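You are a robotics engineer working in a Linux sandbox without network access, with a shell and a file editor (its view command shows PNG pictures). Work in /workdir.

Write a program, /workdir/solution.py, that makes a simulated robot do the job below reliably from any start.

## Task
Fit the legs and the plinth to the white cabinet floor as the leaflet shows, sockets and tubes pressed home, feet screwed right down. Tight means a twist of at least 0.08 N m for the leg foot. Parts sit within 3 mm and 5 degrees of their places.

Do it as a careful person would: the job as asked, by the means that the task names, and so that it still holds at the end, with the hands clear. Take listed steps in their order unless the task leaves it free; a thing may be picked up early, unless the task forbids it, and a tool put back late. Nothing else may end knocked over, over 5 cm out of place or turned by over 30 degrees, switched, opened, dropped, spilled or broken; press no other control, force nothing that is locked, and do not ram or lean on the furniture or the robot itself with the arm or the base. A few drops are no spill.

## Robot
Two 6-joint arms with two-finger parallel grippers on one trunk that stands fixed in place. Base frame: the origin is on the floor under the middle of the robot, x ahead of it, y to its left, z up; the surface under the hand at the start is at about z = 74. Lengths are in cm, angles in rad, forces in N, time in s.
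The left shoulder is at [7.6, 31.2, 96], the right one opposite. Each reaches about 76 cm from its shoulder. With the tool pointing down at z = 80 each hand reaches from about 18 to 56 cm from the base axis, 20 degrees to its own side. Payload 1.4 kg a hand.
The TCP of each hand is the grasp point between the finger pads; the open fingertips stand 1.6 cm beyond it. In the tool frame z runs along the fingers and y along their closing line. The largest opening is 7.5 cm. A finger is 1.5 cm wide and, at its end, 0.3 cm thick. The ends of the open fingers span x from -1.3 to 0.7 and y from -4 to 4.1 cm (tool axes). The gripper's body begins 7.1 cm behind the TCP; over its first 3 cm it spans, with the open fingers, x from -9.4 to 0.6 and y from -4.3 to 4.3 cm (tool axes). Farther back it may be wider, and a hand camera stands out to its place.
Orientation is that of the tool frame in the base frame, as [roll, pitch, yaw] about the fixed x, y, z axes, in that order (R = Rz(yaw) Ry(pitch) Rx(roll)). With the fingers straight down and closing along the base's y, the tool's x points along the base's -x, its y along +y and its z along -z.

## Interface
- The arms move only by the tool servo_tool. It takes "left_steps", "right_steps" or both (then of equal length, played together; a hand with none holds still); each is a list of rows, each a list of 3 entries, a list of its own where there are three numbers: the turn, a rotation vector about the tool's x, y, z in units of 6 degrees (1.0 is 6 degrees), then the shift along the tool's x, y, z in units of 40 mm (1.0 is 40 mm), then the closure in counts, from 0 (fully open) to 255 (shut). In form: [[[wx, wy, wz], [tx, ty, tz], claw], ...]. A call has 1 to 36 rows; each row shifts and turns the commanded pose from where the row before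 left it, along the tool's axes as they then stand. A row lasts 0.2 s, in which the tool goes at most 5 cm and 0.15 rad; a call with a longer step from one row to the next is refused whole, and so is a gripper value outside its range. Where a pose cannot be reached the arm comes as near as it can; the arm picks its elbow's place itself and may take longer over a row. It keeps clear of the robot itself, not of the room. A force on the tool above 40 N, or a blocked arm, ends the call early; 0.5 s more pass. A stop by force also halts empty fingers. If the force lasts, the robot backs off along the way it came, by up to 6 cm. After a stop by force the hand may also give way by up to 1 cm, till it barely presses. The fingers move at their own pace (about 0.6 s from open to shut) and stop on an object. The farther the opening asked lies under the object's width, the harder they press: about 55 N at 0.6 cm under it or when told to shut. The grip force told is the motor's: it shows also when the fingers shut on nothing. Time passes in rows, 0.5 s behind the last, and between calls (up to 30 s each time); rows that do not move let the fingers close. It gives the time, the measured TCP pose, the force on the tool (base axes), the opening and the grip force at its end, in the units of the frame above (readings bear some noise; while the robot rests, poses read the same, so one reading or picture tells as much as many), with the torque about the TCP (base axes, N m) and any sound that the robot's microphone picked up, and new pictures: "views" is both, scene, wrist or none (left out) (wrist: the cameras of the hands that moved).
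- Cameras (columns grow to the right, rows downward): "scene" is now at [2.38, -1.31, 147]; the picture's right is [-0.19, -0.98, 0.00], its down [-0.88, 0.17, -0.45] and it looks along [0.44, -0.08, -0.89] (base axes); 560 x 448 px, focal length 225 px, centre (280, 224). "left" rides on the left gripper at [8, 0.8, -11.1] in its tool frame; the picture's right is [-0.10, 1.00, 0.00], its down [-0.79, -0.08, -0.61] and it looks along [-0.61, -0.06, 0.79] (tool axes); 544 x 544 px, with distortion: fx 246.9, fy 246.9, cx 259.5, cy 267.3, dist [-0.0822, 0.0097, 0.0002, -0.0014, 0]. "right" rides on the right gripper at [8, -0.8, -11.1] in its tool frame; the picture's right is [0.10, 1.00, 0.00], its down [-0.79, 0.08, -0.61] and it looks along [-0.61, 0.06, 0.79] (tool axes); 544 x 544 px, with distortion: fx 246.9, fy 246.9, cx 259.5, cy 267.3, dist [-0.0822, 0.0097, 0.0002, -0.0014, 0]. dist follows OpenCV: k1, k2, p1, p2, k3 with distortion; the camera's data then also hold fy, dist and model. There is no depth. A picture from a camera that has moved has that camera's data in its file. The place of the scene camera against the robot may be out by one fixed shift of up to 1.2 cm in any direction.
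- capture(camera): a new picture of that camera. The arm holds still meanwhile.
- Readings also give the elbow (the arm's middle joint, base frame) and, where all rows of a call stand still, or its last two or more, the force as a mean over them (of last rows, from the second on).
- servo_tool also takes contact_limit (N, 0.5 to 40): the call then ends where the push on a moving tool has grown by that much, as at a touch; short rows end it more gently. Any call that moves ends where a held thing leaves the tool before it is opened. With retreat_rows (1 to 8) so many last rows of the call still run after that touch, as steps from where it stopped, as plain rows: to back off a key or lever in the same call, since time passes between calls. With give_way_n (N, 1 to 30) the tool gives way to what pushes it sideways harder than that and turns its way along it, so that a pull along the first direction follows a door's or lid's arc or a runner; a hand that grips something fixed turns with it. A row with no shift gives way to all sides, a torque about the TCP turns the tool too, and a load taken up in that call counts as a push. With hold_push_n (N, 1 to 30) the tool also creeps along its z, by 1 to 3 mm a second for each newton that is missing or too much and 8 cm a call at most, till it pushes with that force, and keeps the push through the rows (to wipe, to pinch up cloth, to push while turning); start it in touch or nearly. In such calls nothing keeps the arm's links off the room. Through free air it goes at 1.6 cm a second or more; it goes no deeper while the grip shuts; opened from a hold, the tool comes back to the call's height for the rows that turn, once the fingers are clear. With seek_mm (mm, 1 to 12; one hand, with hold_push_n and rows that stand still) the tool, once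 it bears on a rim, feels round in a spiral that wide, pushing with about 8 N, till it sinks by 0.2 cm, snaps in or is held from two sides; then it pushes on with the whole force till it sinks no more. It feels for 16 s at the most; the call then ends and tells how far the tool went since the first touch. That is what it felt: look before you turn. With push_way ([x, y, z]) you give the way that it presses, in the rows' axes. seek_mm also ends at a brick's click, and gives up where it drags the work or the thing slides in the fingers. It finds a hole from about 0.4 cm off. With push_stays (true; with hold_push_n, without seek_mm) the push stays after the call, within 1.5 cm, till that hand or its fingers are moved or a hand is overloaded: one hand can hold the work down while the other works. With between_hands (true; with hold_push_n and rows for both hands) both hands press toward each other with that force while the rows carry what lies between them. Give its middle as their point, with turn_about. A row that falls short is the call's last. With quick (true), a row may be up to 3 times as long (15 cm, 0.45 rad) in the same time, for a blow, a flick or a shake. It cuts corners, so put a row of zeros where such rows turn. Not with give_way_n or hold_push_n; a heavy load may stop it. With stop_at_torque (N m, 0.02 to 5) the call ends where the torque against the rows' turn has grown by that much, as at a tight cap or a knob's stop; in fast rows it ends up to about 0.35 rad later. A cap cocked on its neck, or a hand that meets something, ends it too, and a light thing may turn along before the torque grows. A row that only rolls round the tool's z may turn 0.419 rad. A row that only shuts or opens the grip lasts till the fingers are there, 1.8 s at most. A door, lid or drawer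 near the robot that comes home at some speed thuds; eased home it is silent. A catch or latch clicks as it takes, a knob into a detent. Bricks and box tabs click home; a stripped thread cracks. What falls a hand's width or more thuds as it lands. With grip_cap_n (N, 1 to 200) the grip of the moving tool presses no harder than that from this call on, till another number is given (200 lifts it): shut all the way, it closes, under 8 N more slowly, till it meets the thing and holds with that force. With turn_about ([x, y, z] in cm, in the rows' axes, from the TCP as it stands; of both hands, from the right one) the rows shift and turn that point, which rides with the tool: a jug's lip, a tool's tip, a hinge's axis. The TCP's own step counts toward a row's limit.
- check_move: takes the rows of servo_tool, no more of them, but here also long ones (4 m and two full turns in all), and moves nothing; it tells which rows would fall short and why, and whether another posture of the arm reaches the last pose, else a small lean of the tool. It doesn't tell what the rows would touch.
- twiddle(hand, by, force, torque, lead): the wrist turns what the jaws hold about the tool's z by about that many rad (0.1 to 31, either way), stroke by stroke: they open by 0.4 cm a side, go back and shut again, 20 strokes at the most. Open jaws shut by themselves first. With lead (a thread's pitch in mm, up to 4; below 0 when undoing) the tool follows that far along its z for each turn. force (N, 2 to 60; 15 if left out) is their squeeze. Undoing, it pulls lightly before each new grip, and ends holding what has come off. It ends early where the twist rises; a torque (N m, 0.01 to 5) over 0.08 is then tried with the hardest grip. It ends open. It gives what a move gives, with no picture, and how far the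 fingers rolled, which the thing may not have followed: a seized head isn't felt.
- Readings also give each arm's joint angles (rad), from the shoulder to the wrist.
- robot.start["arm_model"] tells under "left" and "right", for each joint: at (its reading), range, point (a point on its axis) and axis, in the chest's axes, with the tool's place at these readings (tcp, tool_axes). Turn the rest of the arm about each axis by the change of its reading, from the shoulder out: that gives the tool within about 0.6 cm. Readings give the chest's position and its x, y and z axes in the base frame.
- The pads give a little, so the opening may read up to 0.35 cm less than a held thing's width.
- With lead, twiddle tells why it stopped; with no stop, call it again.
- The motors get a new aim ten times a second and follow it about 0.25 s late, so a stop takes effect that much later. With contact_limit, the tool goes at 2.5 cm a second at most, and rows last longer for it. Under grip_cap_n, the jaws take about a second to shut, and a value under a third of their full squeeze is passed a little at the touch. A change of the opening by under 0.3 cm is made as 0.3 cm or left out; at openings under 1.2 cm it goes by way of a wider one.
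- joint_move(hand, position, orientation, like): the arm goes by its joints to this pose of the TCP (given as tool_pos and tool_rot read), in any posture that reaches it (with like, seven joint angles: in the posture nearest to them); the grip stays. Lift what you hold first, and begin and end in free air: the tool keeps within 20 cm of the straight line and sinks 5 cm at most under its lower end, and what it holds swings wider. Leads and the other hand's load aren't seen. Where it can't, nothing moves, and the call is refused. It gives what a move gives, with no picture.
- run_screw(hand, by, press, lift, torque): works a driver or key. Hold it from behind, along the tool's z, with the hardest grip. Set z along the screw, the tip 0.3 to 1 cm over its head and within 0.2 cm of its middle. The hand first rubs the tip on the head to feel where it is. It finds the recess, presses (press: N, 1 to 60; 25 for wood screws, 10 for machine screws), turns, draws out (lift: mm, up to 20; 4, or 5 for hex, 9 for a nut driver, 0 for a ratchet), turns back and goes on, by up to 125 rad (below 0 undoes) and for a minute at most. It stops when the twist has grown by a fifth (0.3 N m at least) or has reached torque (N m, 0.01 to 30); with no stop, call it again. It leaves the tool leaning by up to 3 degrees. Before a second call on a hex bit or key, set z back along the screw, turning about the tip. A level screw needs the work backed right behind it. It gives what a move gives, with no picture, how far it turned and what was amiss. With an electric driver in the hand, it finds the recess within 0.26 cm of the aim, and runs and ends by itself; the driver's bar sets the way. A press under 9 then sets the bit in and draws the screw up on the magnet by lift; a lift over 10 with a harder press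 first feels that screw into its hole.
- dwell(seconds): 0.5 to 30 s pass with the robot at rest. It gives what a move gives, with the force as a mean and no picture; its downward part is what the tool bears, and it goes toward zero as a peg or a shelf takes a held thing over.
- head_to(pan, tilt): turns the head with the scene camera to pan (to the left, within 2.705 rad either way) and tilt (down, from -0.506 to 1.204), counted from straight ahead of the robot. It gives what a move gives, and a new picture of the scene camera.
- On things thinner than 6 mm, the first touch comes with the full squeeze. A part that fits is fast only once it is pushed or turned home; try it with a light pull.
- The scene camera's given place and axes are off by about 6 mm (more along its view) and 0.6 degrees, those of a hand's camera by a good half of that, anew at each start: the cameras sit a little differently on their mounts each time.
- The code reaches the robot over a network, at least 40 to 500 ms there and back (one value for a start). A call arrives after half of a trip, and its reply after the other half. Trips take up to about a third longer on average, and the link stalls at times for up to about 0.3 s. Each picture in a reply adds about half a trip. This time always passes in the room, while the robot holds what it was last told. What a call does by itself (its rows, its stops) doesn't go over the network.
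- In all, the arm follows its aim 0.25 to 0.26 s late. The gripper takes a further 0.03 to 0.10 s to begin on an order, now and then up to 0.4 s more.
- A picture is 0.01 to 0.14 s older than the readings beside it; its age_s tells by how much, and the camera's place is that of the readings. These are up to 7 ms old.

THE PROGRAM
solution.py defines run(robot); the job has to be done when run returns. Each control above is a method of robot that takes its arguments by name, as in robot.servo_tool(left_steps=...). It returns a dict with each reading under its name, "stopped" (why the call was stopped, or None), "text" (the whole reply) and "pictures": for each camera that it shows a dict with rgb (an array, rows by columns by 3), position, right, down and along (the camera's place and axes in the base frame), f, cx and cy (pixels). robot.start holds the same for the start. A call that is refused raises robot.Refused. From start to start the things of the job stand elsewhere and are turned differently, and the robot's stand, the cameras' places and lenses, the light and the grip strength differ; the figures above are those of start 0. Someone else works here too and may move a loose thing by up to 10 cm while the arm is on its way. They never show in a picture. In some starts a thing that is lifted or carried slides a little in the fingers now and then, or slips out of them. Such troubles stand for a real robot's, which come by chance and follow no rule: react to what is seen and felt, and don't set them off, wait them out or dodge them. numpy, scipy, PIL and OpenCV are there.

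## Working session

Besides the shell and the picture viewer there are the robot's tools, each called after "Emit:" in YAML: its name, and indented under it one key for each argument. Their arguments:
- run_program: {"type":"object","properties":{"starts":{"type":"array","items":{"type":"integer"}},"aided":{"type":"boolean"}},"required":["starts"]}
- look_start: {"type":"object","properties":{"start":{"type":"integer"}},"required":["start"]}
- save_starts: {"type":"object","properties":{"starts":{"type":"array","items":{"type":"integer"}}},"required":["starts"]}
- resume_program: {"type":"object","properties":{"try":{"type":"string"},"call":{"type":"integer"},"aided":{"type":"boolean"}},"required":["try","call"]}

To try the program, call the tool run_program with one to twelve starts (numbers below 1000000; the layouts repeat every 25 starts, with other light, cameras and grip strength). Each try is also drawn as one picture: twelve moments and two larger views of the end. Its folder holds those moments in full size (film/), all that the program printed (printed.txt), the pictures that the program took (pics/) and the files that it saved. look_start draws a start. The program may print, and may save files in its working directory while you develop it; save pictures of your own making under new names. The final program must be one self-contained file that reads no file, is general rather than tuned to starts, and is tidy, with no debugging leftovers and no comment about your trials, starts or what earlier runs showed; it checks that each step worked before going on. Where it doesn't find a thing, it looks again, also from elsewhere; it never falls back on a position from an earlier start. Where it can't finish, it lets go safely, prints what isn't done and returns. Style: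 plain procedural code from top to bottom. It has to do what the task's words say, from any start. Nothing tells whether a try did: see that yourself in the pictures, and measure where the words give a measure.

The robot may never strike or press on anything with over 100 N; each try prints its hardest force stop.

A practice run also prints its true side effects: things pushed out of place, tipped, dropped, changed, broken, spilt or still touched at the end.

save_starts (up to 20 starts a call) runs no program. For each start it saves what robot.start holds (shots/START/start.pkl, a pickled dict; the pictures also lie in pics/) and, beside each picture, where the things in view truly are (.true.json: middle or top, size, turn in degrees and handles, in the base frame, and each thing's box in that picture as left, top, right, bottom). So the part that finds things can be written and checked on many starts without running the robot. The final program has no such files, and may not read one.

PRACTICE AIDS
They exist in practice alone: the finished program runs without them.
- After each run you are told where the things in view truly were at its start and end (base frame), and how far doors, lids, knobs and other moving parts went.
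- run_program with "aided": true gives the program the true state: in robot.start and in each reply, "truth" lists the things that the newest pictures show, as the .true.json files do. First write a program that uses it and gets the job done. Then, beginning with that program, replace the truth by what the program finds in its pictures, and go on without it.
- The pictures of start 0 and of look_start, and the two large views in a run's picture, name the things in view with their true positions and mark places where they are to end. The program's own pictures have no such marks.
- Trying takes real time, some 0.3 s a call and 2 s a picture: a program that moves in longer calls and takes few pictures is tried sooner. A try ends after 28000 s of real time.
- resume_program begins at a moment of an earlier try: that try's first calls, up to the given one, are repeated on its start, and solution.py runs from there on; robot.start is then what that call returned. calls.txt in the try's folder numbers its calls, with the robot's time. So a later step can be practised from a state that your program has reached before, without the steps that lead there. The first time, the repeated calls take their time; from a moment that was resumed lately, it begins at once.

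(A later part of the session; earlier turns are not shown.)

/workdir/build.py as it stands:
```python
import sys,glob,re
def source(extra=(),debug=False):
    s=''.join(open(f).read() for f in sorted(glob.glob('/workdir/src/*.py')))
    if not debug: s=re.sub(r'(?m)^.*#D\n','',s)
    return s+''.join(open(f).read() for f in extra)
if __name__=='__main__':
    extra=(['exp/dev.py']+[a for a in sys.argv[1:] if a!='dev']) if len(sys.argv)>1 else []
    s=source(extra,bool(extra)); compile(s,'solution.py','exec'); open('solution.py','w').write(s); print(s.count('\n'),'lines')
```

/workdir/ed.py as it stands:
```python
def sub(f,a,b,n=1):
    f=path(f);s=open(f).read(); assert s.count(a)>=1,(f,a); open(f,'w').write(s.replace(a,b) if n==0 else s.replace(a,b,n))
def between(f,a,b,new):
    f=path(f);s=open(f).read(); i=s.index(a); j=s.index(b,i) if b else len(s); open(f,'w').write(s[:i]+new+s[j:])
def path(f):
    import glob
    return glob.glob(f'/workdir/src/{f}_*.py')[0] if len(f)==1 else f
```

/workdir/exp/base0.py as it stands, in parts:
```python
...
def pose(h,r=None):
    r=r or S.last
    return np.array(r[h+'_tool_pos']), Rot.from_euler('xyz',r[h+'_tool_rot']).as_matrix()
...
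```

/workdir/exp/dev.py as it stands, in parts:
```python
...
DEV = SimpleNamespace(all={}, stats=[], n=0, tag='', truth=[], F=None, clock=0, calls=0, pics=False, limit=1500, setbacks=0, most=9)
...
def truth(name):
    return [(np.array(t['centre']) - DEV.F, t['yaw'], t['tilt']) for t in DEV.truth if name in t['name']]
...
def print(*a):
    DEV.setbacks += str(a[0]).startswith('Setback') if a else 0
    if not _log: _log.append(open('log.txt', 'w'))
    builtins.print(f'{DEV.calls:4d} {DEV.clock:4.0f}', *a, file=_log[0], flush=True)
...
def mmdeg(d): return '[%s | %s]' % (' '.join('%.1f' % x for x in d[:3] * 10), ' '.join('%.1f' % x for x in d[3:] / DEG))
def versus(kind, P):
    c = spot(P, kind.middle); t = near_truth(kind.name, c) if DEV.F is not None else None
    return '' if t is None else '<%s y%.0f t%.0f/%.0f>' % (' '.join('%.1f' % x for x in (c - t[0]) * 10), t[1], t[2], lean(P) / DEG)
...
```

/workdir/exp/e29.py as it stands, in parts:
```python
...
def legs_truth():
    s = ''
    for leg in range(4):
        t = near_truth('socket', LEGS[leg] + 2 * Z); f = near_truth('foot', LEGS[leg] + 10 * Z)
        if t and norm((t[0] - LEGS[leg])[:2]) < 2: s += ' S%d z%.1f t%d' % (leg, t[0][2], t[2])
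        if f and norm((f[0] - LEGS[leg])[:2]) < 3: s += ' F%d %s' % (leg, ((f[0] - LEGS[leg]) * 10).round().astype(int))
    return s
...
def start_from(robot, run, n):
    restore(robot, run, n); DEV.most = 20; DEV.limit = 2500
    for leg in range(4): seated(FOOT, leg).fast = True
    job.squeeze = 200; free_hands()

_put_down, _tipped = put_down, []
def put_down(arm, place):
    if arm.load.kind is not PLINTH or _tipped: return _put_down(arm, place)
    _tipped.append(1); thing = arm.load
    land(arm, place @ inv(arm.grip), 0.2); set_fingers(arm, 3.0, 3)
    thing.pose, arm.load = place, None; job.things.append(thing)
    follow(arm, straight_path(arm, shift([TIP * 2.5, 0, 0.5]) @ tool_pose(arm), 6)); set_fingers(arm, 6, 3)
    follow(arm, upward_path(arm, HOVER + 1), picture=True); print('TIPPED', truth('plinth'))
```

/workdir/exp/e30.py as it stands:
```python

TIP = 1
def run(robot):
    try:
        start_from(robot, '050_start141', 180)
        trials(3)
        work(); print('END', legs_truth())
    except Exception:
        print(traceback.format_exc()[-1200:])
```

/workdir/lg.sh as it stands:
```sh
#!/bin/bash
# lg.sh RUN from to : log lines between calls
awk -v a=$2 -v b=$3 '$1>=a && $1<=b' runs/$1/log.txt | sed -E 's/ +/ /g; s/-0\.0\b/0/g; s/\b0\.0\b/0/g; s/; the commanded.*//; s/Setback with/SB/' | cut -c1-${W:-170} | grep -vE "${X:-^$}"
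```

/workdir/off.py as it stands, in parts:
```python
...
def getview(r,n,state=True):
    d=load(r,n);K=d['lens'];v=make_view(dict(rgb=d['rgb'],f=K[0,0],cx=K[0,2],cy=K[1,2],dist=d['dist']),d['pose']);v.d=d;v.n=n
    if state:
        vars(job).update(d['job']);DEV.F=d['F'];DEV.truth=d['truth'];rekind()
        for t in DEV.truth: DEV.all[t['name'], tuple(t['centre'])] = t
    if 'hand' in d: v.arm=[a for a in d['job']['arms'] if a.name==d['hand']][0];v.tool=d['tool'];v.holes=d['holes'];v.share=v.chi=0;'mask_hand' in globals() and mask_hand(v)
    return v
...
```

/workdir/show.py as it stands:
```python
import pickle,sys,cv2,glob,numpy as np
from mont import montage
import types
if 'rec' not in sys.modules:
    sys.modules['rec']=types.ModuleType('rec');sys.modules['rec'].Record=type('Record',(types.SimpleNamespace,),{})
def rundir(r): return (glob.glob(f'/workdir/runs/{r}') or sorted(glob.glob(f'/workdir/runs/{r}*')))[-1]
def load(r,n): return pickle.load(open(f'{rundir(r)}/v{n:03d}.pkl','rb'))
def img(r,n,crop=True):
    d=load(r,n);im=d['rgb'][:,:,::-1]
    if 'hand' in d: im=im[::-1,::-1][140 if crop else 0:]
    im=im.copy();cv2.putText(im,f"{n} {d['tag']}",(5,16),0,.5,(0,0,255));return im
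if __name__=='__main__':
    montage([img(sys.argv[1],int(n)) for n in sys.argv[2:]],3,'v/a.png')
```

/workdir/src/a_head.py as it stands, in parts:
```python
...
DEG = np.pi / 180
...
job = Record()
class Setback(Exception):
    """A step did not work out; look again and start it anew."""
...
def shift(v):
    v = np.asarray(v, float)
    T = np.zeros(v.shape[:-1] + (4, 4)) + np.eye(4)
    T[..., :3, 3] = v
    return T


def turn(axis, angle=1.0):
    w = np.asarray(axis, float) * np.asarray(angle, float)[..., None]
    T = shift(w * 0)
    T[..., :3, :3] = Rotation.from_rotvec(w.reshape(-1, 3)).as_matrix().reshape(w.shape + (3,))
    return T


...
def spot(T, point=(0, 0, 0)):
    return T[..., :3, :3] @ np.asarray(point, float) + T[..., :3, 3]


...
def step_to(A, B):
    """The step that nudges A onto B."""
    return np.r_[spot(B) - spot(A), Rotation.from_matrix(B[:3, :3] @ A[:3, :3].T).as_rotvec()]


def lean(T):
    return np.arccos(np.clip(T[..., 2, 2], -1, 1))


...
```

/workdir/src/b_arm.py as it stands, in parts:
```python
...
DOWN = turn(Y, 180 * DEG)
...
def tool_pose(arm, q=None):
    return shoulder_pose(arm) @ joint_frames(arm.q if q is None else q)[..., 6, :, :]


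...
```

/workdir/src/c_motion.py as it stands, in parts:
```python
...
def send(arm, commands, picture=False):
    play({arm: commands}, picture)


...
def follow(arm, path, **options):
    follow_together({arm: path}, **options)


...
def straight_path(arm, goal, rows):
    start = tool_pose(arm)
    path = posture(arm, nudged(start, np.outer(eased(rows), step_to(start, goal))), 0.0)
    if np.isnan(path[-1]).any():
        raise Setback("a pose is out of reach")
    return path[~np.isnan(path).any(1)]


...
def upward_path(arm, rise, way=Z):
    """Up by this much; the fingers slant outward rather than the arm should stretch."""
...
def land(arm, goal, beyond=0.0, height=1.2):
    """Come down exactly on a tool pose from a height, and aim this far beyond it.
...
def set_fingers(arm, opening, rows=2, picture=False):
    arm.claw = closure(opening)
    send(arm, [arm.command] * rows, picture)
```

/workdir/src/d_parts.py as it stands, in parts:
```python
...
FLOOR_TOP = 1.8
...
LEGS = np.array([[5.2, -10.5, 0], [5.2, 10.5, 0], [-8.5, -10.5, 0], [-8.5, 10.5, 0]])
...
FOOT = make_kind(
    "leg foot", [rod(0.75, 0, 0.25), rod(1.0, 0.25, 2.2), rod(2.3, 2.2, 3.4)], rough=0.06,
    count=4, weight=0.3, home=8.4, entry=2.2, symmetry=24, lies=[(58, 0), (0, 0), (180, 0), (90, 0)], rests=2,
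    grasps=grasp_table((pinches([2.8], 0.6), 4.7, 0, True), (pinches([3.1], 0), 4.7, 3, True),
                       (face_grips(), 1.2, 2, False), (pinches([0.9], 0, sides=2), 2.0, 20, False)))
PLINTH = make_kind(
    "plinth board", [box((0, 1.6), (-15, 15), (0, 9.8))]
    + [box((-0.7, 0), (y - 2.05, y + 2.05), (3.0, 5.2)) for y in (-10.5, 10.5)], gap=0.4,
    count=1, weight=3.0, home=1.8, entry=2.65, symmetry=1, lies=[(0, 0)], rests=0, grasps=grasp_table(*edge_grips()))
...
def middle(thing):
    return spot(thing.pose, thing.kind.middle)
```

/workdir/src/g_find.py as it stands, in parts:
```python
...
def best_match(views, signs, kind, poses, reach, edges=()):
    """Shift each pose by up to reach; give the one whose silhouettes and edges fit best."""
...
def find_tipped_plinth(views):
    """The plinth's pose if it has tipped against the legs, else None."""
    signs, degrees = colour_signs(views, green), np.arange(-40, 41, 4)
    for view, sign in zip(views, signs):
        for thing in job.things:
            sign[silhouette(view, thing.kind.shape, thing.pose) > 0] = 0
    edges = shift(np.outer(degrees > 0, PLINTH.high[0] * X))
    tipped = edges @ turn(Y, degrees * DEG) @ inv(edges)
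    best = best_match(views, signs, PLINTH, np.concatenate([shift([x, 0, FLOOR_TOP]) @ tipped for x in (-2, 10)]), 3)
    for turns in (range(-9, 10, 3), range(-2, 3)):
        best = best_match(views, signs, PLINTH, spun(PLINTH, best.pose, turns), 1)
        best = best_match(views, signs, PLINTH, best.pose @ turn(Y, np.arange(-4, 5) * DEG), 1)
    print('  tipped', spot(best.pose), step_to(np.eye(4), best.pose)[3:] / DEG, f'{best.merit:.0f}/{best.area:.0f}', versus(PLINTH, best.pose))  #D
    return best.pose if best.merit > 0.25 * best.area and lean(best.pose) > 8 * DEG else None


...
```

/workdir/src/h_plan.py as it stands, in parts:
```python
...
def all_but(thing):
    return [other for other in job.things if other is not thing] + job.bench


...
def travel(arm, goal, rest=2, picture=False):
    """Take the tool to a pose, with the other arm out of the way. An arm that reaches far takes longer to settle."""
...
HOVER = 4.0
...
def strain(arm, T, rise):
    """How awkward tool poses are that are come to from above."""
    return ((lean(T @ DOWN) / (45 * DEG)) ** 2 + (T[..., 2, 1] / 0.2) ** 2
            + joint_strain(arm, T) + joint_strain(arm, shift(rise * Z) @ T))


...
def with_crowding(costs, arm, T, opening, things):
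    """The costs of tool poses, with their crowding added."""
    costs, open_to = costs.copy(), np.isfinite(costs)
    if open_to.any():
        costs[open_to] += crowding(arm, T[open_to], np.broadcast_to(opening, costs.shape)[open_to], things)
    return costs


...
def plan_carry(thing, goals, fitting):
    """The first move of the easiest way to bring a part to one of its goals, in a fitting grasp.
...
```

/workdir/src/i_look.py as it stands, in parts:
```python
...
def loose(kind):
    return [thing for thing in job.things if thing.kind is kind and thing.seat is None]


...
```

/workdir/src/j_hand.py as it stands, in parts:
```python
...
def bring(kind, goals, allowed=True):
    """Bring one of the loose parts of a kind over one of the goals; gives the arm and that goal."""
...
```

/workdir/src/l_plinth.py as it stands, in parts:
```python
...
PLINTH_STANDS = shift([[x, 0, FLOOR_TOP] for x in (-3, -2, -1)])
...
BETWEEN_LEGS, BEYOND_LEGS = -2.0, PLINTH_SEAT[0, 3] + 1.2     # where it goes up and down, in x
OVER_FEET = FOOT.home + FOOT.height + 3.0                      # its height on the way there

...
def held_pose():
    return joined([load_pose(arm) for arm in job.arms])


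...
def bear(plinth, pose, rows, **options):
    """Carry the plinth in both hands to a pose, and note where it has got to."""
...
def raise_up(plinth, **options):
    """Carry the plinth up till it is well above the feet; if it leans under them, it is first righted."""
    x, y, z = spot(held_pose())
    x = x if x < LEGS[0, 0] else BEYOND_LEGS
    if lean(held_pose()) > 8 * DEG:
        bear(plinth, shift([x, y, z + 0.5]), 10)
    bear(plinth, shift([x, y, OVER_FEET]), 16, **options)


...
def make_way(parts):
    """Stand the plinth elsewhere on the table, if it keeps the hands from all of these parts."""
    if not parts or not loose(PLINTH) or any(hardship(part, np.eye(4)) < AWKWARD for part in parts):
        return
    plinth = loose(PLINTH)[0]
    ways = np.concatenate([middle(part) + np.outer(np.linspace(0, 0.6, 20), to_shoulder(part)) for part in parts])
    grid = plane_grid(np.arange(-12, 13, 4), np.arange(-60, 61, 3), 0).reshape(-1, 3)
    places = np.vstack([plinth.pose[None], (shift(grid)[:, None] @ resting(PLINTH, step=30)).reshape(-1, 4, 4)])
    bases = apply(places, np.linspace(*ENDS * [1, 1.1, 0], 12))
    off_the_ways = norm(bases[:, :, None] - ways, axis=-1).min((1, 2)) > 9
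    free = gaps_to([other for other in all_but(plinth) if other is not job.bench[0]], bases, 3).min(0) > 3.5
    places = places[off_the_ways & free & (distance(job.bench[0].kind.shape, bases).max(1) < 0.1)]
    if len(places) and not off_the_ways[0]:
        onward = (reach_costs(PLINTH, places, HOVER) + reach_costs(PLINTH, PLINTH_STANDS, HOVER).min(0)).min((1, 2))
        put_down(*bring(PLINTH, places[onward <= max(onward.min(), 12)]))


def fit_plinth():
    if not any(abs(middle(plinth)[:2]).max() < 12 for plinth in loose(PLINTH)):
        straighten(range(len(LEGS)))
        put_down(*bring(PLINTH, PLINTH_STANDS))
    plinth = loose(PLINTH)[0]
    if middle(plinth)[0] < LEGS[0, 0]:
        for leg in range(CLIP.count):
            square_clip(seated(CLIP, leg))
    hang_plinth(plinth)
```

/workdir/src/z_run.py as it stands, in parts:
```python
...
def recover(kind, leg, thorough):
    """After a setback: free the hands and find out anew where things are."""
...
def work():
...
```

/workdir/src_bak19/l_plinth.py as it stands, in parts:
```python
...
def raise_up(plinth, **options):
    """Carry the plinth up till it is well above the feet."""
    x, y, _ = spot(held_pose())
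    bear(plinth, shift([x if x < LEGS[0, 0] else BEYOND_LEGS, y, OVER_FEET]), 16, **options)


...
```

```bash
cd /workdir; X='^ *[0-9]+ +[0-9]+ +(clear by|short)' W=150 ./lg.sh 055_start141 1068 1560
```

```text
1079 2710 leg 0 v183 3 lean [-2.8 0.7] sd [0.2 0.3] <3.0 -1.0 -0.4 y-98 t2/0>
1083 2725 tips slant -30 mouth 0
1090 2740 6N [-2.5 0.1 3.3 | 0 0.4 0] 7.3 2.05
1091 2741 14N [-2.3 -0.6 4.2 | 0.1 -0.2 0.1] 14.1 2.05
1092 2742 20N [-1.0 -0.9 2.7 | -0.1 -0.5 -0.1] 20.2 2.05
1093 2743 25N [-2.0 -1.7 -2.1 | -0.3 0.6 -0.1] 23.6 2.05
1094 2745 29N [-1.8 -1.8 -2.1 | -0.2 0.1 -0.1] 28.0 2.05
1095 2746 32N [-1.8 -1.8 -1.7 | -0.2 0.1 -0.1] 27.6 2.05
1097 2750 PRESSED 0 right S0 z2.4 t0 F0 [ 0 1 101] S1 z2.4 t0 F1 [ 0 1 101] S2 z2.5 t0 F2 [ 0 1 102] S3 z2.5 t0 F3 [ 0 1 101]
1097 2750 leg 1 v183 3 lean [0.2 0.3] sd [0.2 0.3] <0 -1.0 0.3 y129 t0/0>
1097 2750 leg 2 v183 3 lean [-0.3 0.2] sd [0.1 0.1] <0 -1.0 -0.8 y120 t0/0>
1097 2750 leg 3 v183 3 lean [0.3 0.4] sd [0.2 0.2] <0 -1.0 0.2 y-60 t0/0>
1103 2763 leg 0 v185 2 lean [-0.5 -0.1] sd [0.2 0.2] <0 -1.0 0.6 y-98 t0/0>
1103 2763 left []
1103 2763 ROUND 0 S0 z2.4 t0 F0 [ 0 1 101] S1 z2.4 t0 F1 [ 0 1 101] S2 z2.5 t0 F2 [ 0 1 102] S3 z2.5 t0 F3 [ 0 1 101]
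1116 2788 LEVERED 0 [-0.88 -0.48 0. ] by 2.1 S0 z2.6 t3 F0 [ -5 -1 103] S1 z2.4 t0 F1 [ 0 0 101] S2 z2.5 t0 F2 [ -1 1 102] S3 z2.4 t0 F3 [ 0 0 101]
1131 2814 LEVERED 1 [-0.35 0.94 0. ] by 2.9 S0 z2.6 t3 F0 [ -5 0 103] S1 z2.5 t2 F1 [ 0 3 102] S2 z2.5 t0 F2 [ -1 1 102] S3 z2.4 t0 F3 [ 0 1 101]
1146 2840 LEVERED 2 [ 0.28 -0.96 0. ] by 2.9 S0 z2.6 t3 F0 [ -5 -1 103] S1 z2.5 t2 F1 [ 0 2 102] S2 z2.6 t3 F2 [ 0 -5 103] S3 z2.4 t0 F3 [ 0 -1 101]
1161 2866 LEVERED 3 [0.67 0.74 0. ] by 2.9 S0 z2.6 t3 F0 [ -4 -1 103] S1 z2.5 t2 F1 [ 0 2 102] S2 z2.6 t3 F2 [ 0 -4 103] S3 z2.5 t1 F3 [ 1 1 102]
1169 2882 leg 0 v188 3 lean [-4.8 -0.3] sd [0.2 0.4] <4.0 1.0 -1.4 y-98 t3/0>
1172 2887 tips slant -30 mouth 0
1175 2894 6N [-1.8 0.5 3.4 | -0.2 0.1 -0.1] 9.9 1.98
1176 2895 14N [-1.3 0 4.2 | 0 0 -0.2] 14.8 1.98
1177 2896 20N [-2.4 0 2.4 | -0.1 0.2 -0.1] 21.3 1.98
1178 2897 25N [0.2 0 1.5 | 0 -0.6 -0.2] 24.5 1.98
1179 2899 29N [-0.1 0.1 -2.2 | -0.1 0.1 -0.1] 26.3 1.98
1180 2900 32N [0.1 -0.1 -1.5 | -0.1 0 -0.2] 27.2 1.98
1182 2904 PRESSED 0 right S0 z2.4 t0 F0 [ 0 0 101] S1 z2.5 t2 F1 [ 0 2 102] S2 z2.6 t3 F2 [ 0 -4 103] S3 z2.5 t1 F3 [ 1 1 102]
1182 2904 leg 1 v188 3 lean [0.1 2.8] sd [0.2 0.3] <0 -2.0 -0.7 y129 t2/0>
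1185 2909 tips slant -40 mouth 0
1188 2915 6N [1.3 0.5 3.4 | 0.1 -0.1 0] 9.0 1.98
1189 2916 14N [1.1 0 4.0 | -0.1 -0.2 -0.1] 17.3 1.98
1190 2918 20N [0.3 -1.7 2.6 | -0.3 -0.1 -0.1] 22.2 1.98
1191 2919 25N [0.1 -4.0 -2.5 | -0.6 0.4 -0.3] 25.6 1.98
1192 2920 29N [0.2 -5.4 -2.1 | -0.5 0.1 -0.3] 25.1 1.98
1193 2921 32N [0.4 -5.6 -1.9 | -0.5 0.1 -0.4] 23.7 1.98
1195 2926 PRESSED 1 right S0 z2.4 t0 F0 [ 0 0 101] S1 z2.4 t0 F1 [ 1 0 101] S2 z2.6 t3 F2 [ 0 -4 103] S3 z2.5 t1 F3 [ 1 1 102]
1195 2926 leg 2 v188 3 lean [ 0.2 -3.9] sd [0.2 0.1] <0 4.0 -1.8 y120 t3/0>
1198 2933 tips slant 0 mouth 0
1201 2939 6N [-0.4 -1.3 2.2 | -0.1 0.3 0.1] 9.9 1.98
1202 2940 14N [0.2 -1.0 3.5 | 0 0.1 0] 14.6 1.98
1203 2941 20N [0.3 0.5 3.5 | 0.3 0 0.2] 19.9 1.98
1204 2943 25N [-1.0 2.0 1.3 | 0.3 0.3 0] 26.7 1.98
1205 2944 29N [-1.7 2.8 -0.7 | 0.4 0.5 0.1] 26.8 1.98
1206 2945 32N [-2.8 3.1 -1.3 | 0.3 0.5 0.1] 29.1 1.98
1208 2949 PRESSED 2 right S0 z2.4 t0 F0 [ 0 0 101] S1 z2.4 t0 F1 [ 1 0 101] S2 z2.4 t0 F2 [ 0 0 101] S3 z2.5 t1 F3 [ 1 1 102]
1208 2949 leg 3 v188 3 lean [0.3 0.9] sd [0.2 0.2] <-1.0 -1.0 -0.8 y-60 t1/0>
1216 2968 leg 0 v191 3 lean [-0.3 0.7] sd [0.2 0.3] <0 0 0.6 y-98 t0/0>
1216 2968 leg 1 v191 3 lean [-0.3 -0. ] sd [0.2 0.3] <-1.0 0 0.3 y129 t0/0>
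1216 2968 leg 2 v191 3 lean [-0.2 0.1] sd [0.2 0.2] <0 0 0.2 y120 t0/0>
1216 2968 left []
1216 2968 ROUND 1 S0 z2.4 t0 F0 [ 0 0 101] S1 z2.4 t0 F1 [ 1 0 101] S2 z2.4 t0 F2 [ 0 0 101] S3 z2.5 t1 F3 [ 1 1 102]
1229 2991 LEVERED 0 [-0.99 0.12 0. ] by 2.1 S0 z2.6 t3 F0 [ -5 0 103] S1 z2.4 t0 F1 [ 0 0 101] S2 z2.4 t0 F2 [ 0 0 101] S3 z2.5 t1 F3 [ 0 1 102]
1244 3018 LEVERED 1 [-0.21 0.98 0. ] by 2.9 S0 z2.6 t3 F0 [ -4 0 103] S1 z2.5 t2 F1 [ 0 3 102] S2 z2.4 t0 F2 [ 0 1 101] S3 z2.5 t1 F3 [ 0 2 102]
1259 3044 LEVERED 2 [ 0.22 -0.98 0. ] by 2.9 S0 z2.6 t3 F0 [ -4 0 103] S1 z2.5 t2 F1 [ 0 3 102] S2 z2.6 t3 F2 [ 0 -5 103] S3 z2.5 t1 F3 [ 0 1 102]
1274 3071 LEVERED 3 [-0.92 0.39 0. ] by 2.9 S0 z2.6 t3 F0 [ -4 0 103] S1 z2.5 t2 F1 [ -1 3 102] S2 z2.6 t3 F2 [ 0 -5 103] S3 z2.6 t3 F3 [ -5 1 103]
1283 3101 leg 0 v194 3 lean [-3.9 0.2] sd [0.2 0.2] <4.0 0 -1.4 y-98 t3/0>
1287 3115 tips slant -30 mouth 0
1290 3121 6N [-1.1 -0.3 2.8 | -0.2 0.2 0] 10.3 2.05
1291 3123 14N [-0.9 -1.2 3.9 | -0.1 -0.1 -0.1] 13.7 2.05
1292 3124 20N [0.4 -2.1 1.6 | -0.2 -0.3 -0.2] 20.7 2.05
1293 3125 25N [-0.4 -2.2 -2.9 | -0.2 0.4 -0.2] 22.8 2.05
1294 3127 29N [-0.1 -2.1 -2.1 | -0.2 0.2 -0.2] 27.9 2.05
1295 3128 32N [0 -1.9 -1.4 | -0.2 0.1 -0.2] 30.6 2.05
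1297 3132 PRESSED 0 right S0 z2.4 t0 F0 [ 0 0 101] S1 z2.5 t2 F1 [ -1 3 102] S2 z2.6 t3 F2 [ 0 -5 103] S3 z2.6 t3 F3 [ -5 1 103]
1297 3132 leg 1 v194 3 lean [0.3 3.2] sd [0.2 0.3] <1.0 -3.0 -0.7 y129 t2/0>
1300 3137 tips slant -40 mouth 0
1303 3143 6N [0.7 0.1 4.5 | 0.3 -0.4 -0.1] 4.4 2.05
1304 3144 14N [0.7 -0.4 3.8 | -0.3 0 0] 14.2 2.05
1305 3146 20N [0 -2.2 2.7 | -0.4 0.1 -0.1] 20.5 2.05
1306 3147 25N [-0.9 -3.8 -0.3 | -0.5 0.2 -0.2] 25.5 2.05
1307 3148 29N [-0.7 -5.1 -1.9 | -0.6 0.2 -0.2] 23.9 2.05
1308 3150 32N [-0.7 -5.1 -0.7 | -0.5 0.1 -0.3] 25.7 2.05
1310 3154 PRESSED 1 right S0 z2.4 t0 F0 [ 0 0 101] S1 z2.4 t0 F1 [ 0 0 101] S2 z2.6 t3 F2 [ 0 -5 103] S3 z2.6 t3 F3 [ -4 1 103]
1310 3154 leg 2 v194 3 lean [ 0.3 -5. ] sd [0.3 0.2] <0 5.0 -1.8 y120 t3/0>
1313 3161 tips slant 0 mouth 0
1318 3171 6N [-1.3 0.5 2.6 | 0.2 0.4 0.1] 11.2 2.05
1319 3172 14N [-1.4 0.8 3.5 | 0.2 0.1 0] 15.5 2.05
1320 3174 20N [-2.5 1.5 1.9 | 0.4 0.2 0] 21.0 2.05
1321 3175 25N [-2.8 4.8 1.5 | 0.5 0.1 0.1] 25.7 2.05
1322 3176 29N [-3.6 5.4 -1.7 | 0.5 0.6 0.1] 28.7 2.05
1323 3178 32N [-4.1 5.1 -1.6 | 0.3 0.3 0] 30.2 2.05
1325 3182 PRESSED 2 right S0 z2.4 t0 F0 [ 0 0 101] S1 z2.4 t0 F1 [ 0 0 101] S2 z2.4 t0 F2 [ 0 0 101] S3 z2.6 t3 F3 [ -4 1 103]
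1325 3182 leg 3 v194 3 lean [-4.2 1.4] sd [0.2 0.2] <4.0 -1.0 -1.8 y-60 t3/0>
1328 3186 tips slant 10 mouth 0
1331 3192 6N [-0.3 -1.9 3.4 | -0.3 0 0] 10.0 2.02
1332 3194 14N [2.1 -0.8 3.3 | 0.3 -0.5 -0.1] 16.0 2.05
1333 3195 20N [2.8 -1.4 3.1 | 0.1 -0.4 -0.2] 19.9 2.05
1334 3196 25N [1.5 -3.9 0 | -0.2 0.2 -0.1] 25.1 2.05
1335 3198 29N [1.5 -4.1 -2.1 | -0.1 0 -0.2] 27.5 2.05
1336 3199 32N [1.3 -4.4 -1.8 | -0.1 0.1 -0.2] 28.1 2.05
1338 3203 PRESSED 3 right S0 z2.4 t0 F0 [ 0 0 101] S1 z2.4 t0 F1 [ 0 0 101] S2 z2.4 t0 F2 [ 0 0 101] S3 z2.4 t0 F3 [ 0 0 101]
1347 3232 leg 0 v197 3 lean [-0.3 -0.1] sd [0.2 0.3] <0 0 0.6 y-98 t0/0>
1347 3232 leg 1 v197 3 lean [0.1 0.3] sd [0.2 0.2] <0 0 0.3 y129 t0/0>
1347 3232 leg 2 v197 3 lean [-0.1 0.1] sd [0.2 0.2] <0 0 0.2 y120 t0/0>
1347 3232 leg 3 v197 3 lean [-0.1 0.2] sd [0.2 0.2] <0 0 0.2 y-60 t0/0>
1347 3232 left []
1347 3232 ROUND 2 S0 z2.4 t0 F0 [ 0 0 101] S1 z2.4 t0 F1 [ 0 0 101] S2 z2.4 t0 F2 [ 0 0 101] S3 z2.4 t0 F3 [ 0 0 101]
1357 3269 leg 0 v200 3 lean [-0.2 -0.1] sd [0.2 0.3] <0 0 0.6 y-98 t0/0>
1357 3269 leg 1 v200 3 lean [0.2 0.2] sd [0.3 0.3] <0 0 0.3 y129 t0/0>
1357 3269 leg 2 v200 3 lean [ 0.2 -0.3] sd [0.2 0.2] <0 0 0.2 y120 t0/0>
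1357 3269 leg 3 v200 3 lean [-0. -0.] sd [0.2 0.2] <0 0 0.2 y-60 t0/0>
1357 3269 take plinth board [ -0. -42. 5.] right slant 30 moves 1 cost 8
1360 3282 close v201 0.43 cover 0.27 cal 0 0.83 1 [2.8 1.2 0 | 0 0 -0.1] <3.8 0.2 0 y-180 t0/0>
1364 3290 shut 1.47 [-0.3 0.1 -1.4 | 0 -0.1 0.1]
1367 3299 in hand v202 cal 0 0.83 4 0.89 0.91 0.90 ('[-0.3 0 -1.0 | 0 0.5 -0.2]', '<0.4 3.8 0.2 y-90 t1/1>')
1367 3299 hover slant 30 v202 q [ 0.22 0.91 -0.64 1.24 0.55 -1.33]
1373 3313 TIPPED [(array([ 5.8, -10.6, 5.7]), -94.0, 0), (array([ 5.8, 10.4, 5.7]), -90.0, 0), (array([ 0.1, -0.4, 6.6]), -90.0, 32)]
1377 3325 clip 0 v204 2 yaw -6 merit 19.1 <-1.5 0.3 0 y-94 t0/0>
1377 3325 fine yaw -5
1382 3349 clip 1 v206 2 yaw 3 merit 8.3 <-1.5 -0.7 0 y-90 t0/0>
1388 3379 clip 1 v208 4 yaw 0 merit 19.6 <0.5 1.0 0 y-90 t0/0>
1388 3379 fine yaw 0
1388 3379 fork left 15 70 1.9 cost 4.5
1390 3386 fork right 32 60 1.1 cost 9.1
1394 3394 see v210 0.28 3.51 2.32 2.45 [3.6 3.6 -1.4 | 0.4 -5.1 0.7] seat [-111.9 3.6 -1.4 | 0.4 -5.1 0.7] <-27.2 7.3 -0.2 y-90 t32/5>
1394 3394 SB plinth board 1: the plinth is not where it should be
1408 3441 tipped [-2.66 -0.6 2.45] [ 0. 28. 0.] 595/662 <-0.6 -2.0 -0.3 y-90 t32/28>
1413 3461 clip 0 v215 2 yaw -6 merit 24.8 <0.5 2.3 0 y-94 t0/0>
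1413 3461 fine yaw -4
1418 3482 clip 1 v217 2 yaw -6 merit 11.3 <-1.5 2.3 0 y-90 t0/0>
1418 3482 fine yaw -1
1418 3482 fork left 15 70 1.9 cost 6.2
1420 3489 fork right 40 60 1.1 cost 14.1
1424 3497 see v219 0.62 5.2 4.91 3.23 [-1.9 2.2 1.5 | 0.1 4.5 0.1] seat [-114.0 -3.8 8.0 | 0.1 32.5 0.1] <1.6 0.1 -0.1 y-90 t32/33>
1429 3511 see v221 0.25 2.34 1.99 1.86 [8.4 1.8 -3.5 | -0.1 4.6 1.7] seat [-105.6 -2.0 4.5 | -0.5 37.1 1.7] <27.0 2.9 10.9 y-90 t66/37>
1429 3511 SB plinth board 1: the plinth is not where it should be
1443 3559 tipped [-5.54 -0.8 2.24] [ 0. 24. 0.] 408/629 <-17.3 -4.0 17.3 y-90 t66/24>
1448 3578 clip 0 v226 2 yaw -3 merit 16.5 <-0.5 0.7 0 y-94 t0/0>
1448 3578 fine yaw -4
1453 3597 clip 1 v228 2 yaw 0 merit 14.6 <-0.5 0 0 y-89 t0/0>
1453 3597 fine yaw 1
1453 3597 fork left 15 70 1.9 cost 6.7
1455 3604 fork right 32 60 1.1 cost 10.9
1459 3612 see v230 0.32 3.22 1.89 2.22 [-2.4 -0.8 -1.0 | -0.1 -2.2 1.0] seat [-143.3 -8.8 3.5 | -0.3 21.8 0.9] <-21.4 -4.3 17.3 y-90 t66/22>
1459 3612 SB plinth board 1: the plinth is not where it should be
1472 3644 tipped [-5.38 -0.33 2.02] [ 0.56 15.99 -3.97] 289/576 <-22.0 -0.6 18.1 y-90 t66/16>
1476 3655 clip 0 v235 2 yaw -6 merit 21.9 <-0.5 2.3 0 y-94 t0/0>
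1476 3655 fine yaw -4
1481 3676 clip 1 v237 2 yaw 6 merit 24.8 <-0.5 -1.3 0 y-89 t0/0>
1481 3676 fine yaw 6
1481 3676 fork left 15 70 1.5 cost 7.4
1483 3683 fork right 32 60 1.1 cost 10.8
1487 3691 see v239 0.25 2.5 2.01 2.15 [-1.7 0.1 5.3 | 1.2 -4.5 1.5] seat [-141.0 -3.3 7.5 | 1.7 11.6 -2.3] <-27.3 -1.1 24.6 y-90 t66/12>
1487 3691 SB plinth board 1: the plinth is not where it should be
1501 3734 tipped [-5.54 -0.56 2.24] [ 0.21 24. -0.99] 208/557 <-17.3 -2.1 17.3 y-90 t66/24>
1506 3754 clip 0 v244 2 yaw -3 merit 25.0 <-0.5 0.7 0 y-94 t0/0>
1506 3754 fine yaw -2
1511 3777 clip 1 v246 2 yaw 3 merit 20.8 <-0.5 0.3 0 y-89 t0/0>
1511 3777 fine yaw 3
1511 3777 fork left 20 65 1.5 cost 8.5
1513 3784 fork right 32 60 1.1 cost 12.0
1517 3792 see v248 0.30 3.07 2.14 1.9 [-2.7 -0.8 -0.6 | 0 -2.7 2.0] seat [-143.5 -6.4 3.8 | -0.2 21.3 1.0] <-22.1 -2.0 17.8 y-90 t66/21>
1517 3792 SB plinth board 1: the plinth is not where it should be
1531 3835 tipped [-5.38 -0.81 2.02] [-0.14 16. 0.99] 178/418 <-22.0 -3.8 18.1 y-90 t66/16>
1536 3855 clip 0 v253 2 yaw 0 merit 9.8 <-2.5 -1.0 0 y-94 t0/0>
1540 3870 clip 0 v255 4 yaw 0 merit 36.8 <-0.5 -1.0 0 y-94 t0/0>
1540 3870 fine yaw -3
1545 3892 clip 1 v257 2 yaw 0 merit 24.4 <-0.5 0 0 y-89 t0/0>
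1545 3892 fine yaw 1
1545 3892 fork left 15 70 1.9 cost 8.5
1547 3900 fork right 30 65 1.1 cost 12.4
1551 3908 see v259 0.32 3.35 2.47 2.26 [-2.9 -0.5 -0.9 | 0 1.8 -0.3] seat [-142.3 -8.6 1.4 | -0.1 17.8 0.7] <-23.5 -4.4 16.7 y-90 t66/18>
1551 3908 SB plinth board 1: the plinth is not where it should be
```

```bash
cd /workdir && cat > /tmp/p.py <<'EOF'
from ed import *
sub('l','''    """Carry the plinth up till it is well above the feet; if it leans under them, it is first righted."""
    x, y, z = spot(held_pose())
    x = x if x < LEGS[0, 0] else BEYOND_LEGS
    if lean(held_pose()) > 8 * DEG:
        bear(plinth, shift([x, y, z + 0.5]), 10)
    bear(plinth, shift([x, y, OVER_FEET]), 16, **options)
''','''    """Carry the plinth up till it is well above the feet."""
    x, y, _ = spot(held_pose())
    bear(plinth, shift([x if x < LEGS[0, 0] else BEYOND_LEGS, y, OVER_FEET]), 16, **options)
''')
sub('g','''    """The plinth's pose if it has tipped against the legs, else None."""''','''    """The plinth's pose if it has tipped over between the legs and leans on them, else None."""''')
sub('g','''    tipped = edges @ turn(Y, degrees * DEG) @ inv(edges)
    best = best_match(views, signs, PLINTH, np.concatenate([shift([x, 0, FLOOR_TOP]) @ tipped for x in (-2, 10)]), 3)
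''','''    best = best_match(views, signs, PLINTH, PLINTH_STANDS[1] @ edges @ turn(Y, degrees * DEG) @ inv(edges), 3)
''')
sub('g','lean(best.pose) > 8 * DEG else None','lean(best.pose) > TIPPED else None')
sub('l','''OVER_FEET = FOOT.home''','''TIPPED = 10 * DEG
OVER_FEET = FOOT.home''')
sub('l','''def fit_plinth():''','''def right_plinth(plinth):
    """Stand a tipped plinth up: the open fingers come down astride its top, draw it over and shut gently."""
    stand, top = shift(plinth.pose[1, 3] * Y) @ PLINTH_STANDS[1], [0.8, 0, 8.6]
    lasts = stand @ PLINTH.grasps.poses[PLINTH.grasps.poses[:, 2, 3] < 8]
    firsts = shift(spot(plinth.pose, top) - spot(stand, top)) @ lasts
    costs = np.array([sum(with_crowding(strain(arm, poses, HOVER), arm, poses, 6, all_but(plinth)) for poses in (firsts, lasts))
                      + (lasts[:, 1, 3] / 3) ** 2 for arm in job.arms])
    if np.isinf(costs.min()):
        raise Setback("no hand can right the plinth")
    a, best = np.unravel_index(costs.argmin(), costs.shape)
    arm = job.arms[a]
    print(f'  right {arm.name} cost {costs.min():.1f} slant {lean(lasts[best] @ DOWN) / DEG:.0f}', spot(firsts[best]), spot(lasts[best]))  #D
    ready_fingers(arm, 6)
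    travel(arm, shift(1.3 * HOVER * Z) @ firsts[best])
    land(arm, firsts[best], height=HOVER)
    follow(arm, straight_path(arm, lasts[best], 12))
    job.squeeze, plinth.pose = 9, stand
    set_fingers(arm, 0, 8)
    job.squeeze = 200
    print('  righted', arm.opening, mmdeg(step_to(lasts[best], tool_pose(arm))), versus(PLINTH, stand))  #D
    set_fingers(arm, 6, 3)
    follow(arm, upward_path(arm, 1.3 * HOVER), rest=0)


def fit_plinth():''')
sub('l','''    plinth = loose(PLINTH)[0]
    if middle(plinth)[0] < LEGS[0, 0]:
''','''    plinth = loose(PLINTH)[0]
    if lean(plinth.pose) > TIPPED:
        right_plinth(plinth)
    if middle(plinth)[0] < LEGS[0, 0]:
''')
s=open('exp/e29.py').read()
s=s[:s.index('_put_down, _tipped')]
s+='''
def tip(sign, by):
    plinth = loose(PLINTH)[0]
    plan = plan_carry(plinth, PLINTH_STANDS, PLINTH.grasps.fitting); arm = plan.arm
    ready_fingers(arm, 4); travel(arm, shift(5 * Z) @ plan.pick); land(arm, plan.pick, height=HOVER)
    follow(arm, straight_path(arm, shift([sign * by, 0, 0.3]) @ plan.pick, 12)); set_fingers(arm, 7, 3)
    follow(arm, upward_path(arm, HOVER + 1), picture=True); print('TIPPED', truth('plinth board'))
    job.things.remove(plinth); recover(PLINTH, 0, False)
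    plinth = loose(PLINTH)[0]
    if lean(plinth.pose) > TIPPED: right_plinth(plinth)
    send(job.arms[1], [job.arms[1].command], True); print('NOW', truth('plinth board'))
'''
open('exp/e29.py','w').write(s)
open('exp/e30.py','w').write('''
def run(robot):
    try:
        start_from(robot, '050_start141', 180); DEV.most = 2; DEV.limit = 1300
        put_down(*bring(PLINTH, PLINTH_STANDS)); print('STANDS', truth('plinth board'))
        tip(-1, 3.0); tip(1, 3.0)
        work(); print('END', legs_truth())
    except Exception:
        print(traceback.format_exc()[-1200:])
''')
EOF
PYTHONPATH=/workdir python3 /tmp/p.py; python3 build.py exp/e29.py exp/e30.py; cat > /tmp/q.py <<'EOF'
exec(open('off.py').read())
v=getview('050_start141',213)
Fs=[(49.5,-14),(44.5,1),(54.5,-14),(39.5,-14),(39.5,1),(39.5,-19)]
pl=loose(PLINTH)[0]
class Stop(Exception): pass
def ready_fingers(*a): raise Stop
def leaning(x0,deg):
    h=shift(1.6*X*(deg>0)); return shift([x0,0,FLOOR_TOP])@h@turn(Y,deg*DEG)@inv(h)
for F in Fs:
    job.base=shift(-np.r_[F,74])
    for arm in job.arms: arm.shoulder=job.base@arm.root; arm.shunned=[]
    job.bench[3].pose=shift(-np.r_[F,74])
    for x0,deg in [(-2.7,-20),(-1,-37),(-2,20),(-3,32)]:
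        pl.pose=leaning(x0,deg); print(F,x0,deg,end='')
        try: right_plinth(pl)
        except Setback: print('  INF')
        except Stop: pass
EOF
python3 /tmp/q.py
```

```text
2999 lines
(49.5, -14) -2.7 -20  right right cost 0.1 slant 5 [-4.89  0.    9.05] [-1.2  0.   9.3]
(49.5, -14) -1 -37  right right cost 0.1 slant 5 [-5.54  0.    8.05] [-1.2  0.   9.3]
(49.5, -14) -2 20  right right cost 0.3 slant 15 [1.79 0.   9.05] [-1.2  0.   9.3]
(49.5, -14) -3 32  right right cost 0.4 slant 15 [2.48 0.   8.42] [-1.2  0.   9.3]
(44.5, 1) -2.7 -20  right left cost 0.0 slant 0 [-4.89  0.    9.05] [-1.2  0.   9.3]
(44.5, 1) -1 -37  right left cost 0.0 slant 5 [-5.54  0.    8.05] [-1.2  0.   9.3]
(44.5, 1) -2 20  right left cost 0.1 slant 10 [1.79 0.   9.05] [-1.2  0.   9.3]
(44.5, 1) -3 32  right left cost 0.1 slant 10 [2.48 0.   8.42] [-1.2  0.   9.3]
(54.5, -14) -2.7 -20  right right cost 0.6 slant 5 [-4.89  0.    9.05] [-1.2  0.   9.3]
(54.5, -14) -1 -37  right right cost 0.9 slant 25 [-5.54 -1.    8.05] [-1.2 -1.   9.3]
(54.5, -14) -2 20  right right cost 3.1 slant 45 [ 1.79 -2.    9.05] [-1.2 -2.   9.3]
(54.5, -14) -3 32  right right cost 4.2 slant 45 [ 2.48 -2.    8.42] [-1.2 -2.   9.3]
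(39.5, -14) -2.7 -20  right right cost 0.0 slant 0 [-4.89  0.    9.05] [-1.2  0.   9.3]
(39.5, -14) -1 -37  right right cost 0.0 slant 5 [-5.54  0.    8.05] [-1.2  0.   9.3]
(39.5, -14) -2 20  right right cost 0.0 slant 0 [1.79 0.   9.05] [-1.2  0.   9.3]
(39.5, -14) -3 32  right right cost 0.0 slant 5 [2.48 0.   8.42] [-1.2  0.   9.3]
(39.5, 1) -2.7 -20  right left cost 0.0 slant 0 [-4.89  0.    9.05] [-1.2  0.   9.3]
(39.5, 1) -1 -37  right left cost 0.0 slant 5 [-5.54  0.    8.05] [-1.2  0.   9.3]
(39.5, 1) -2 20  right left cost 0.0 slant 0 [1.79 0.   9.05] [-1.2  0.   9.3]
(39.5, 1) -3 32  right left cost 0.0 slant 5 [2.48 0.   8.42] [-1.2  0.   9.3]
(39.5, -19) -2.7 -20  right right cost 0.0 slant 0 [-4.89  0.    9.05] [-1.2  0.   9.3]
(39.5, -19) -1 -37  right right cost 0.0 slant 5 [-5.54  0.    8.05] [-1.2  0.   9.3]
(39.5, -19) -2 20  right right cost 0.0 slant 0 [1.79 0.   9.05] [-1.2  0.   9.3]
(39.5, -19) -3 32  right right cost 0.0 slant 5 [2.48 0.   8.42] [-1.2  0.   9.3]
```

Emit:
resume_program:
  try: "050_start141"
  call: 1068
  aided: true

```text
start 141: the program ran to its end; ended at 3069 s after 140 calls; force stops 0; side effects: none; picture: runs/056_start141/film.png
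truly, at the start (base frame, cm): plinth clip middle [57.7, -36.9, 75.7], turned 148.0 degrees; plinth clip middle [77.2, -39.4, 75.7], turned -82.0 degrees; plinth board middle [54.0, -55.6, 78.9], turned -180.0 degrees; leg socket middle [42.4, 10.3, 75.6], turned 149.0 degrees; leg tube middle [69.7, 7.6, 75.6], turned -18.0 degrees; leg foot middle [50.4, -38.6, 76.5], turned -90.0 degrees; leg socket middle [40.5, 22.5, 75.6], turned -159.0 degrees; leg tube middle [72.3, 21.2, 75.6], turned 78.0 degrees; leg foot middle [36.0, -12.4, 75.7], turned -106.0 degrees; leg socket middle [57.6, 6.9, 75.6], turned -120.0 degrees; leg tube middle [54.7, 19.5, 75.6], turned -167.0 degrees; leg foot middle [36.5, -35.5, 75.7], turned -171.0 degrees; leg socket middle [49.4, 27.5, 75.6], turned 176.0 degrees; leg foot middle [56.0, -48.1, 75.7], turned 108.0 degrees
truly, at the end (base frame, cm): plinth clip middle [60.4, -24.5, 79.7], turned -90.0 degrees; plinth clip middle [60.4, -3.5, 79.7], turned -90.0 degrees; plinth board middle [63.6, -14.0, 80.7], turned -90.0 degrees; leg socket middle [59.7, -24.4, 76.4], turned 90.0 degrees; leg tube middle [46.0, -24.4, 80.4], turned -95.0 degrees; leg foot middle [46.0, -3.4, 84.2], turned -60.0 degrees; leg socket middle [46.0, -24.4, 76.5], turned -180.0 degrees; leg tube middle [46.0, -3.4, 80.4], turned -73.0 degrees; leg foot middle [59.7, -24.4, 84.1], turned -98.0 degrees; leg socket middle [46.0, -3.4, 76.5], turned -180.0 degrees; leg tube middle [59.7, -24.4, 80.4], turned 131.0 degrees; leg foot middle [46.0, -24.4, 84.2], turned 120.0 degrees; leg socket middle [59.7, -3.4, 76.4], turned 90.0 degrees; leg tube middle [59.7, -3.4, 80.4], turned 142.0 degrees; leg foot middle [59.7, -3.4, 84.1], turned 129.0 degrees
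```

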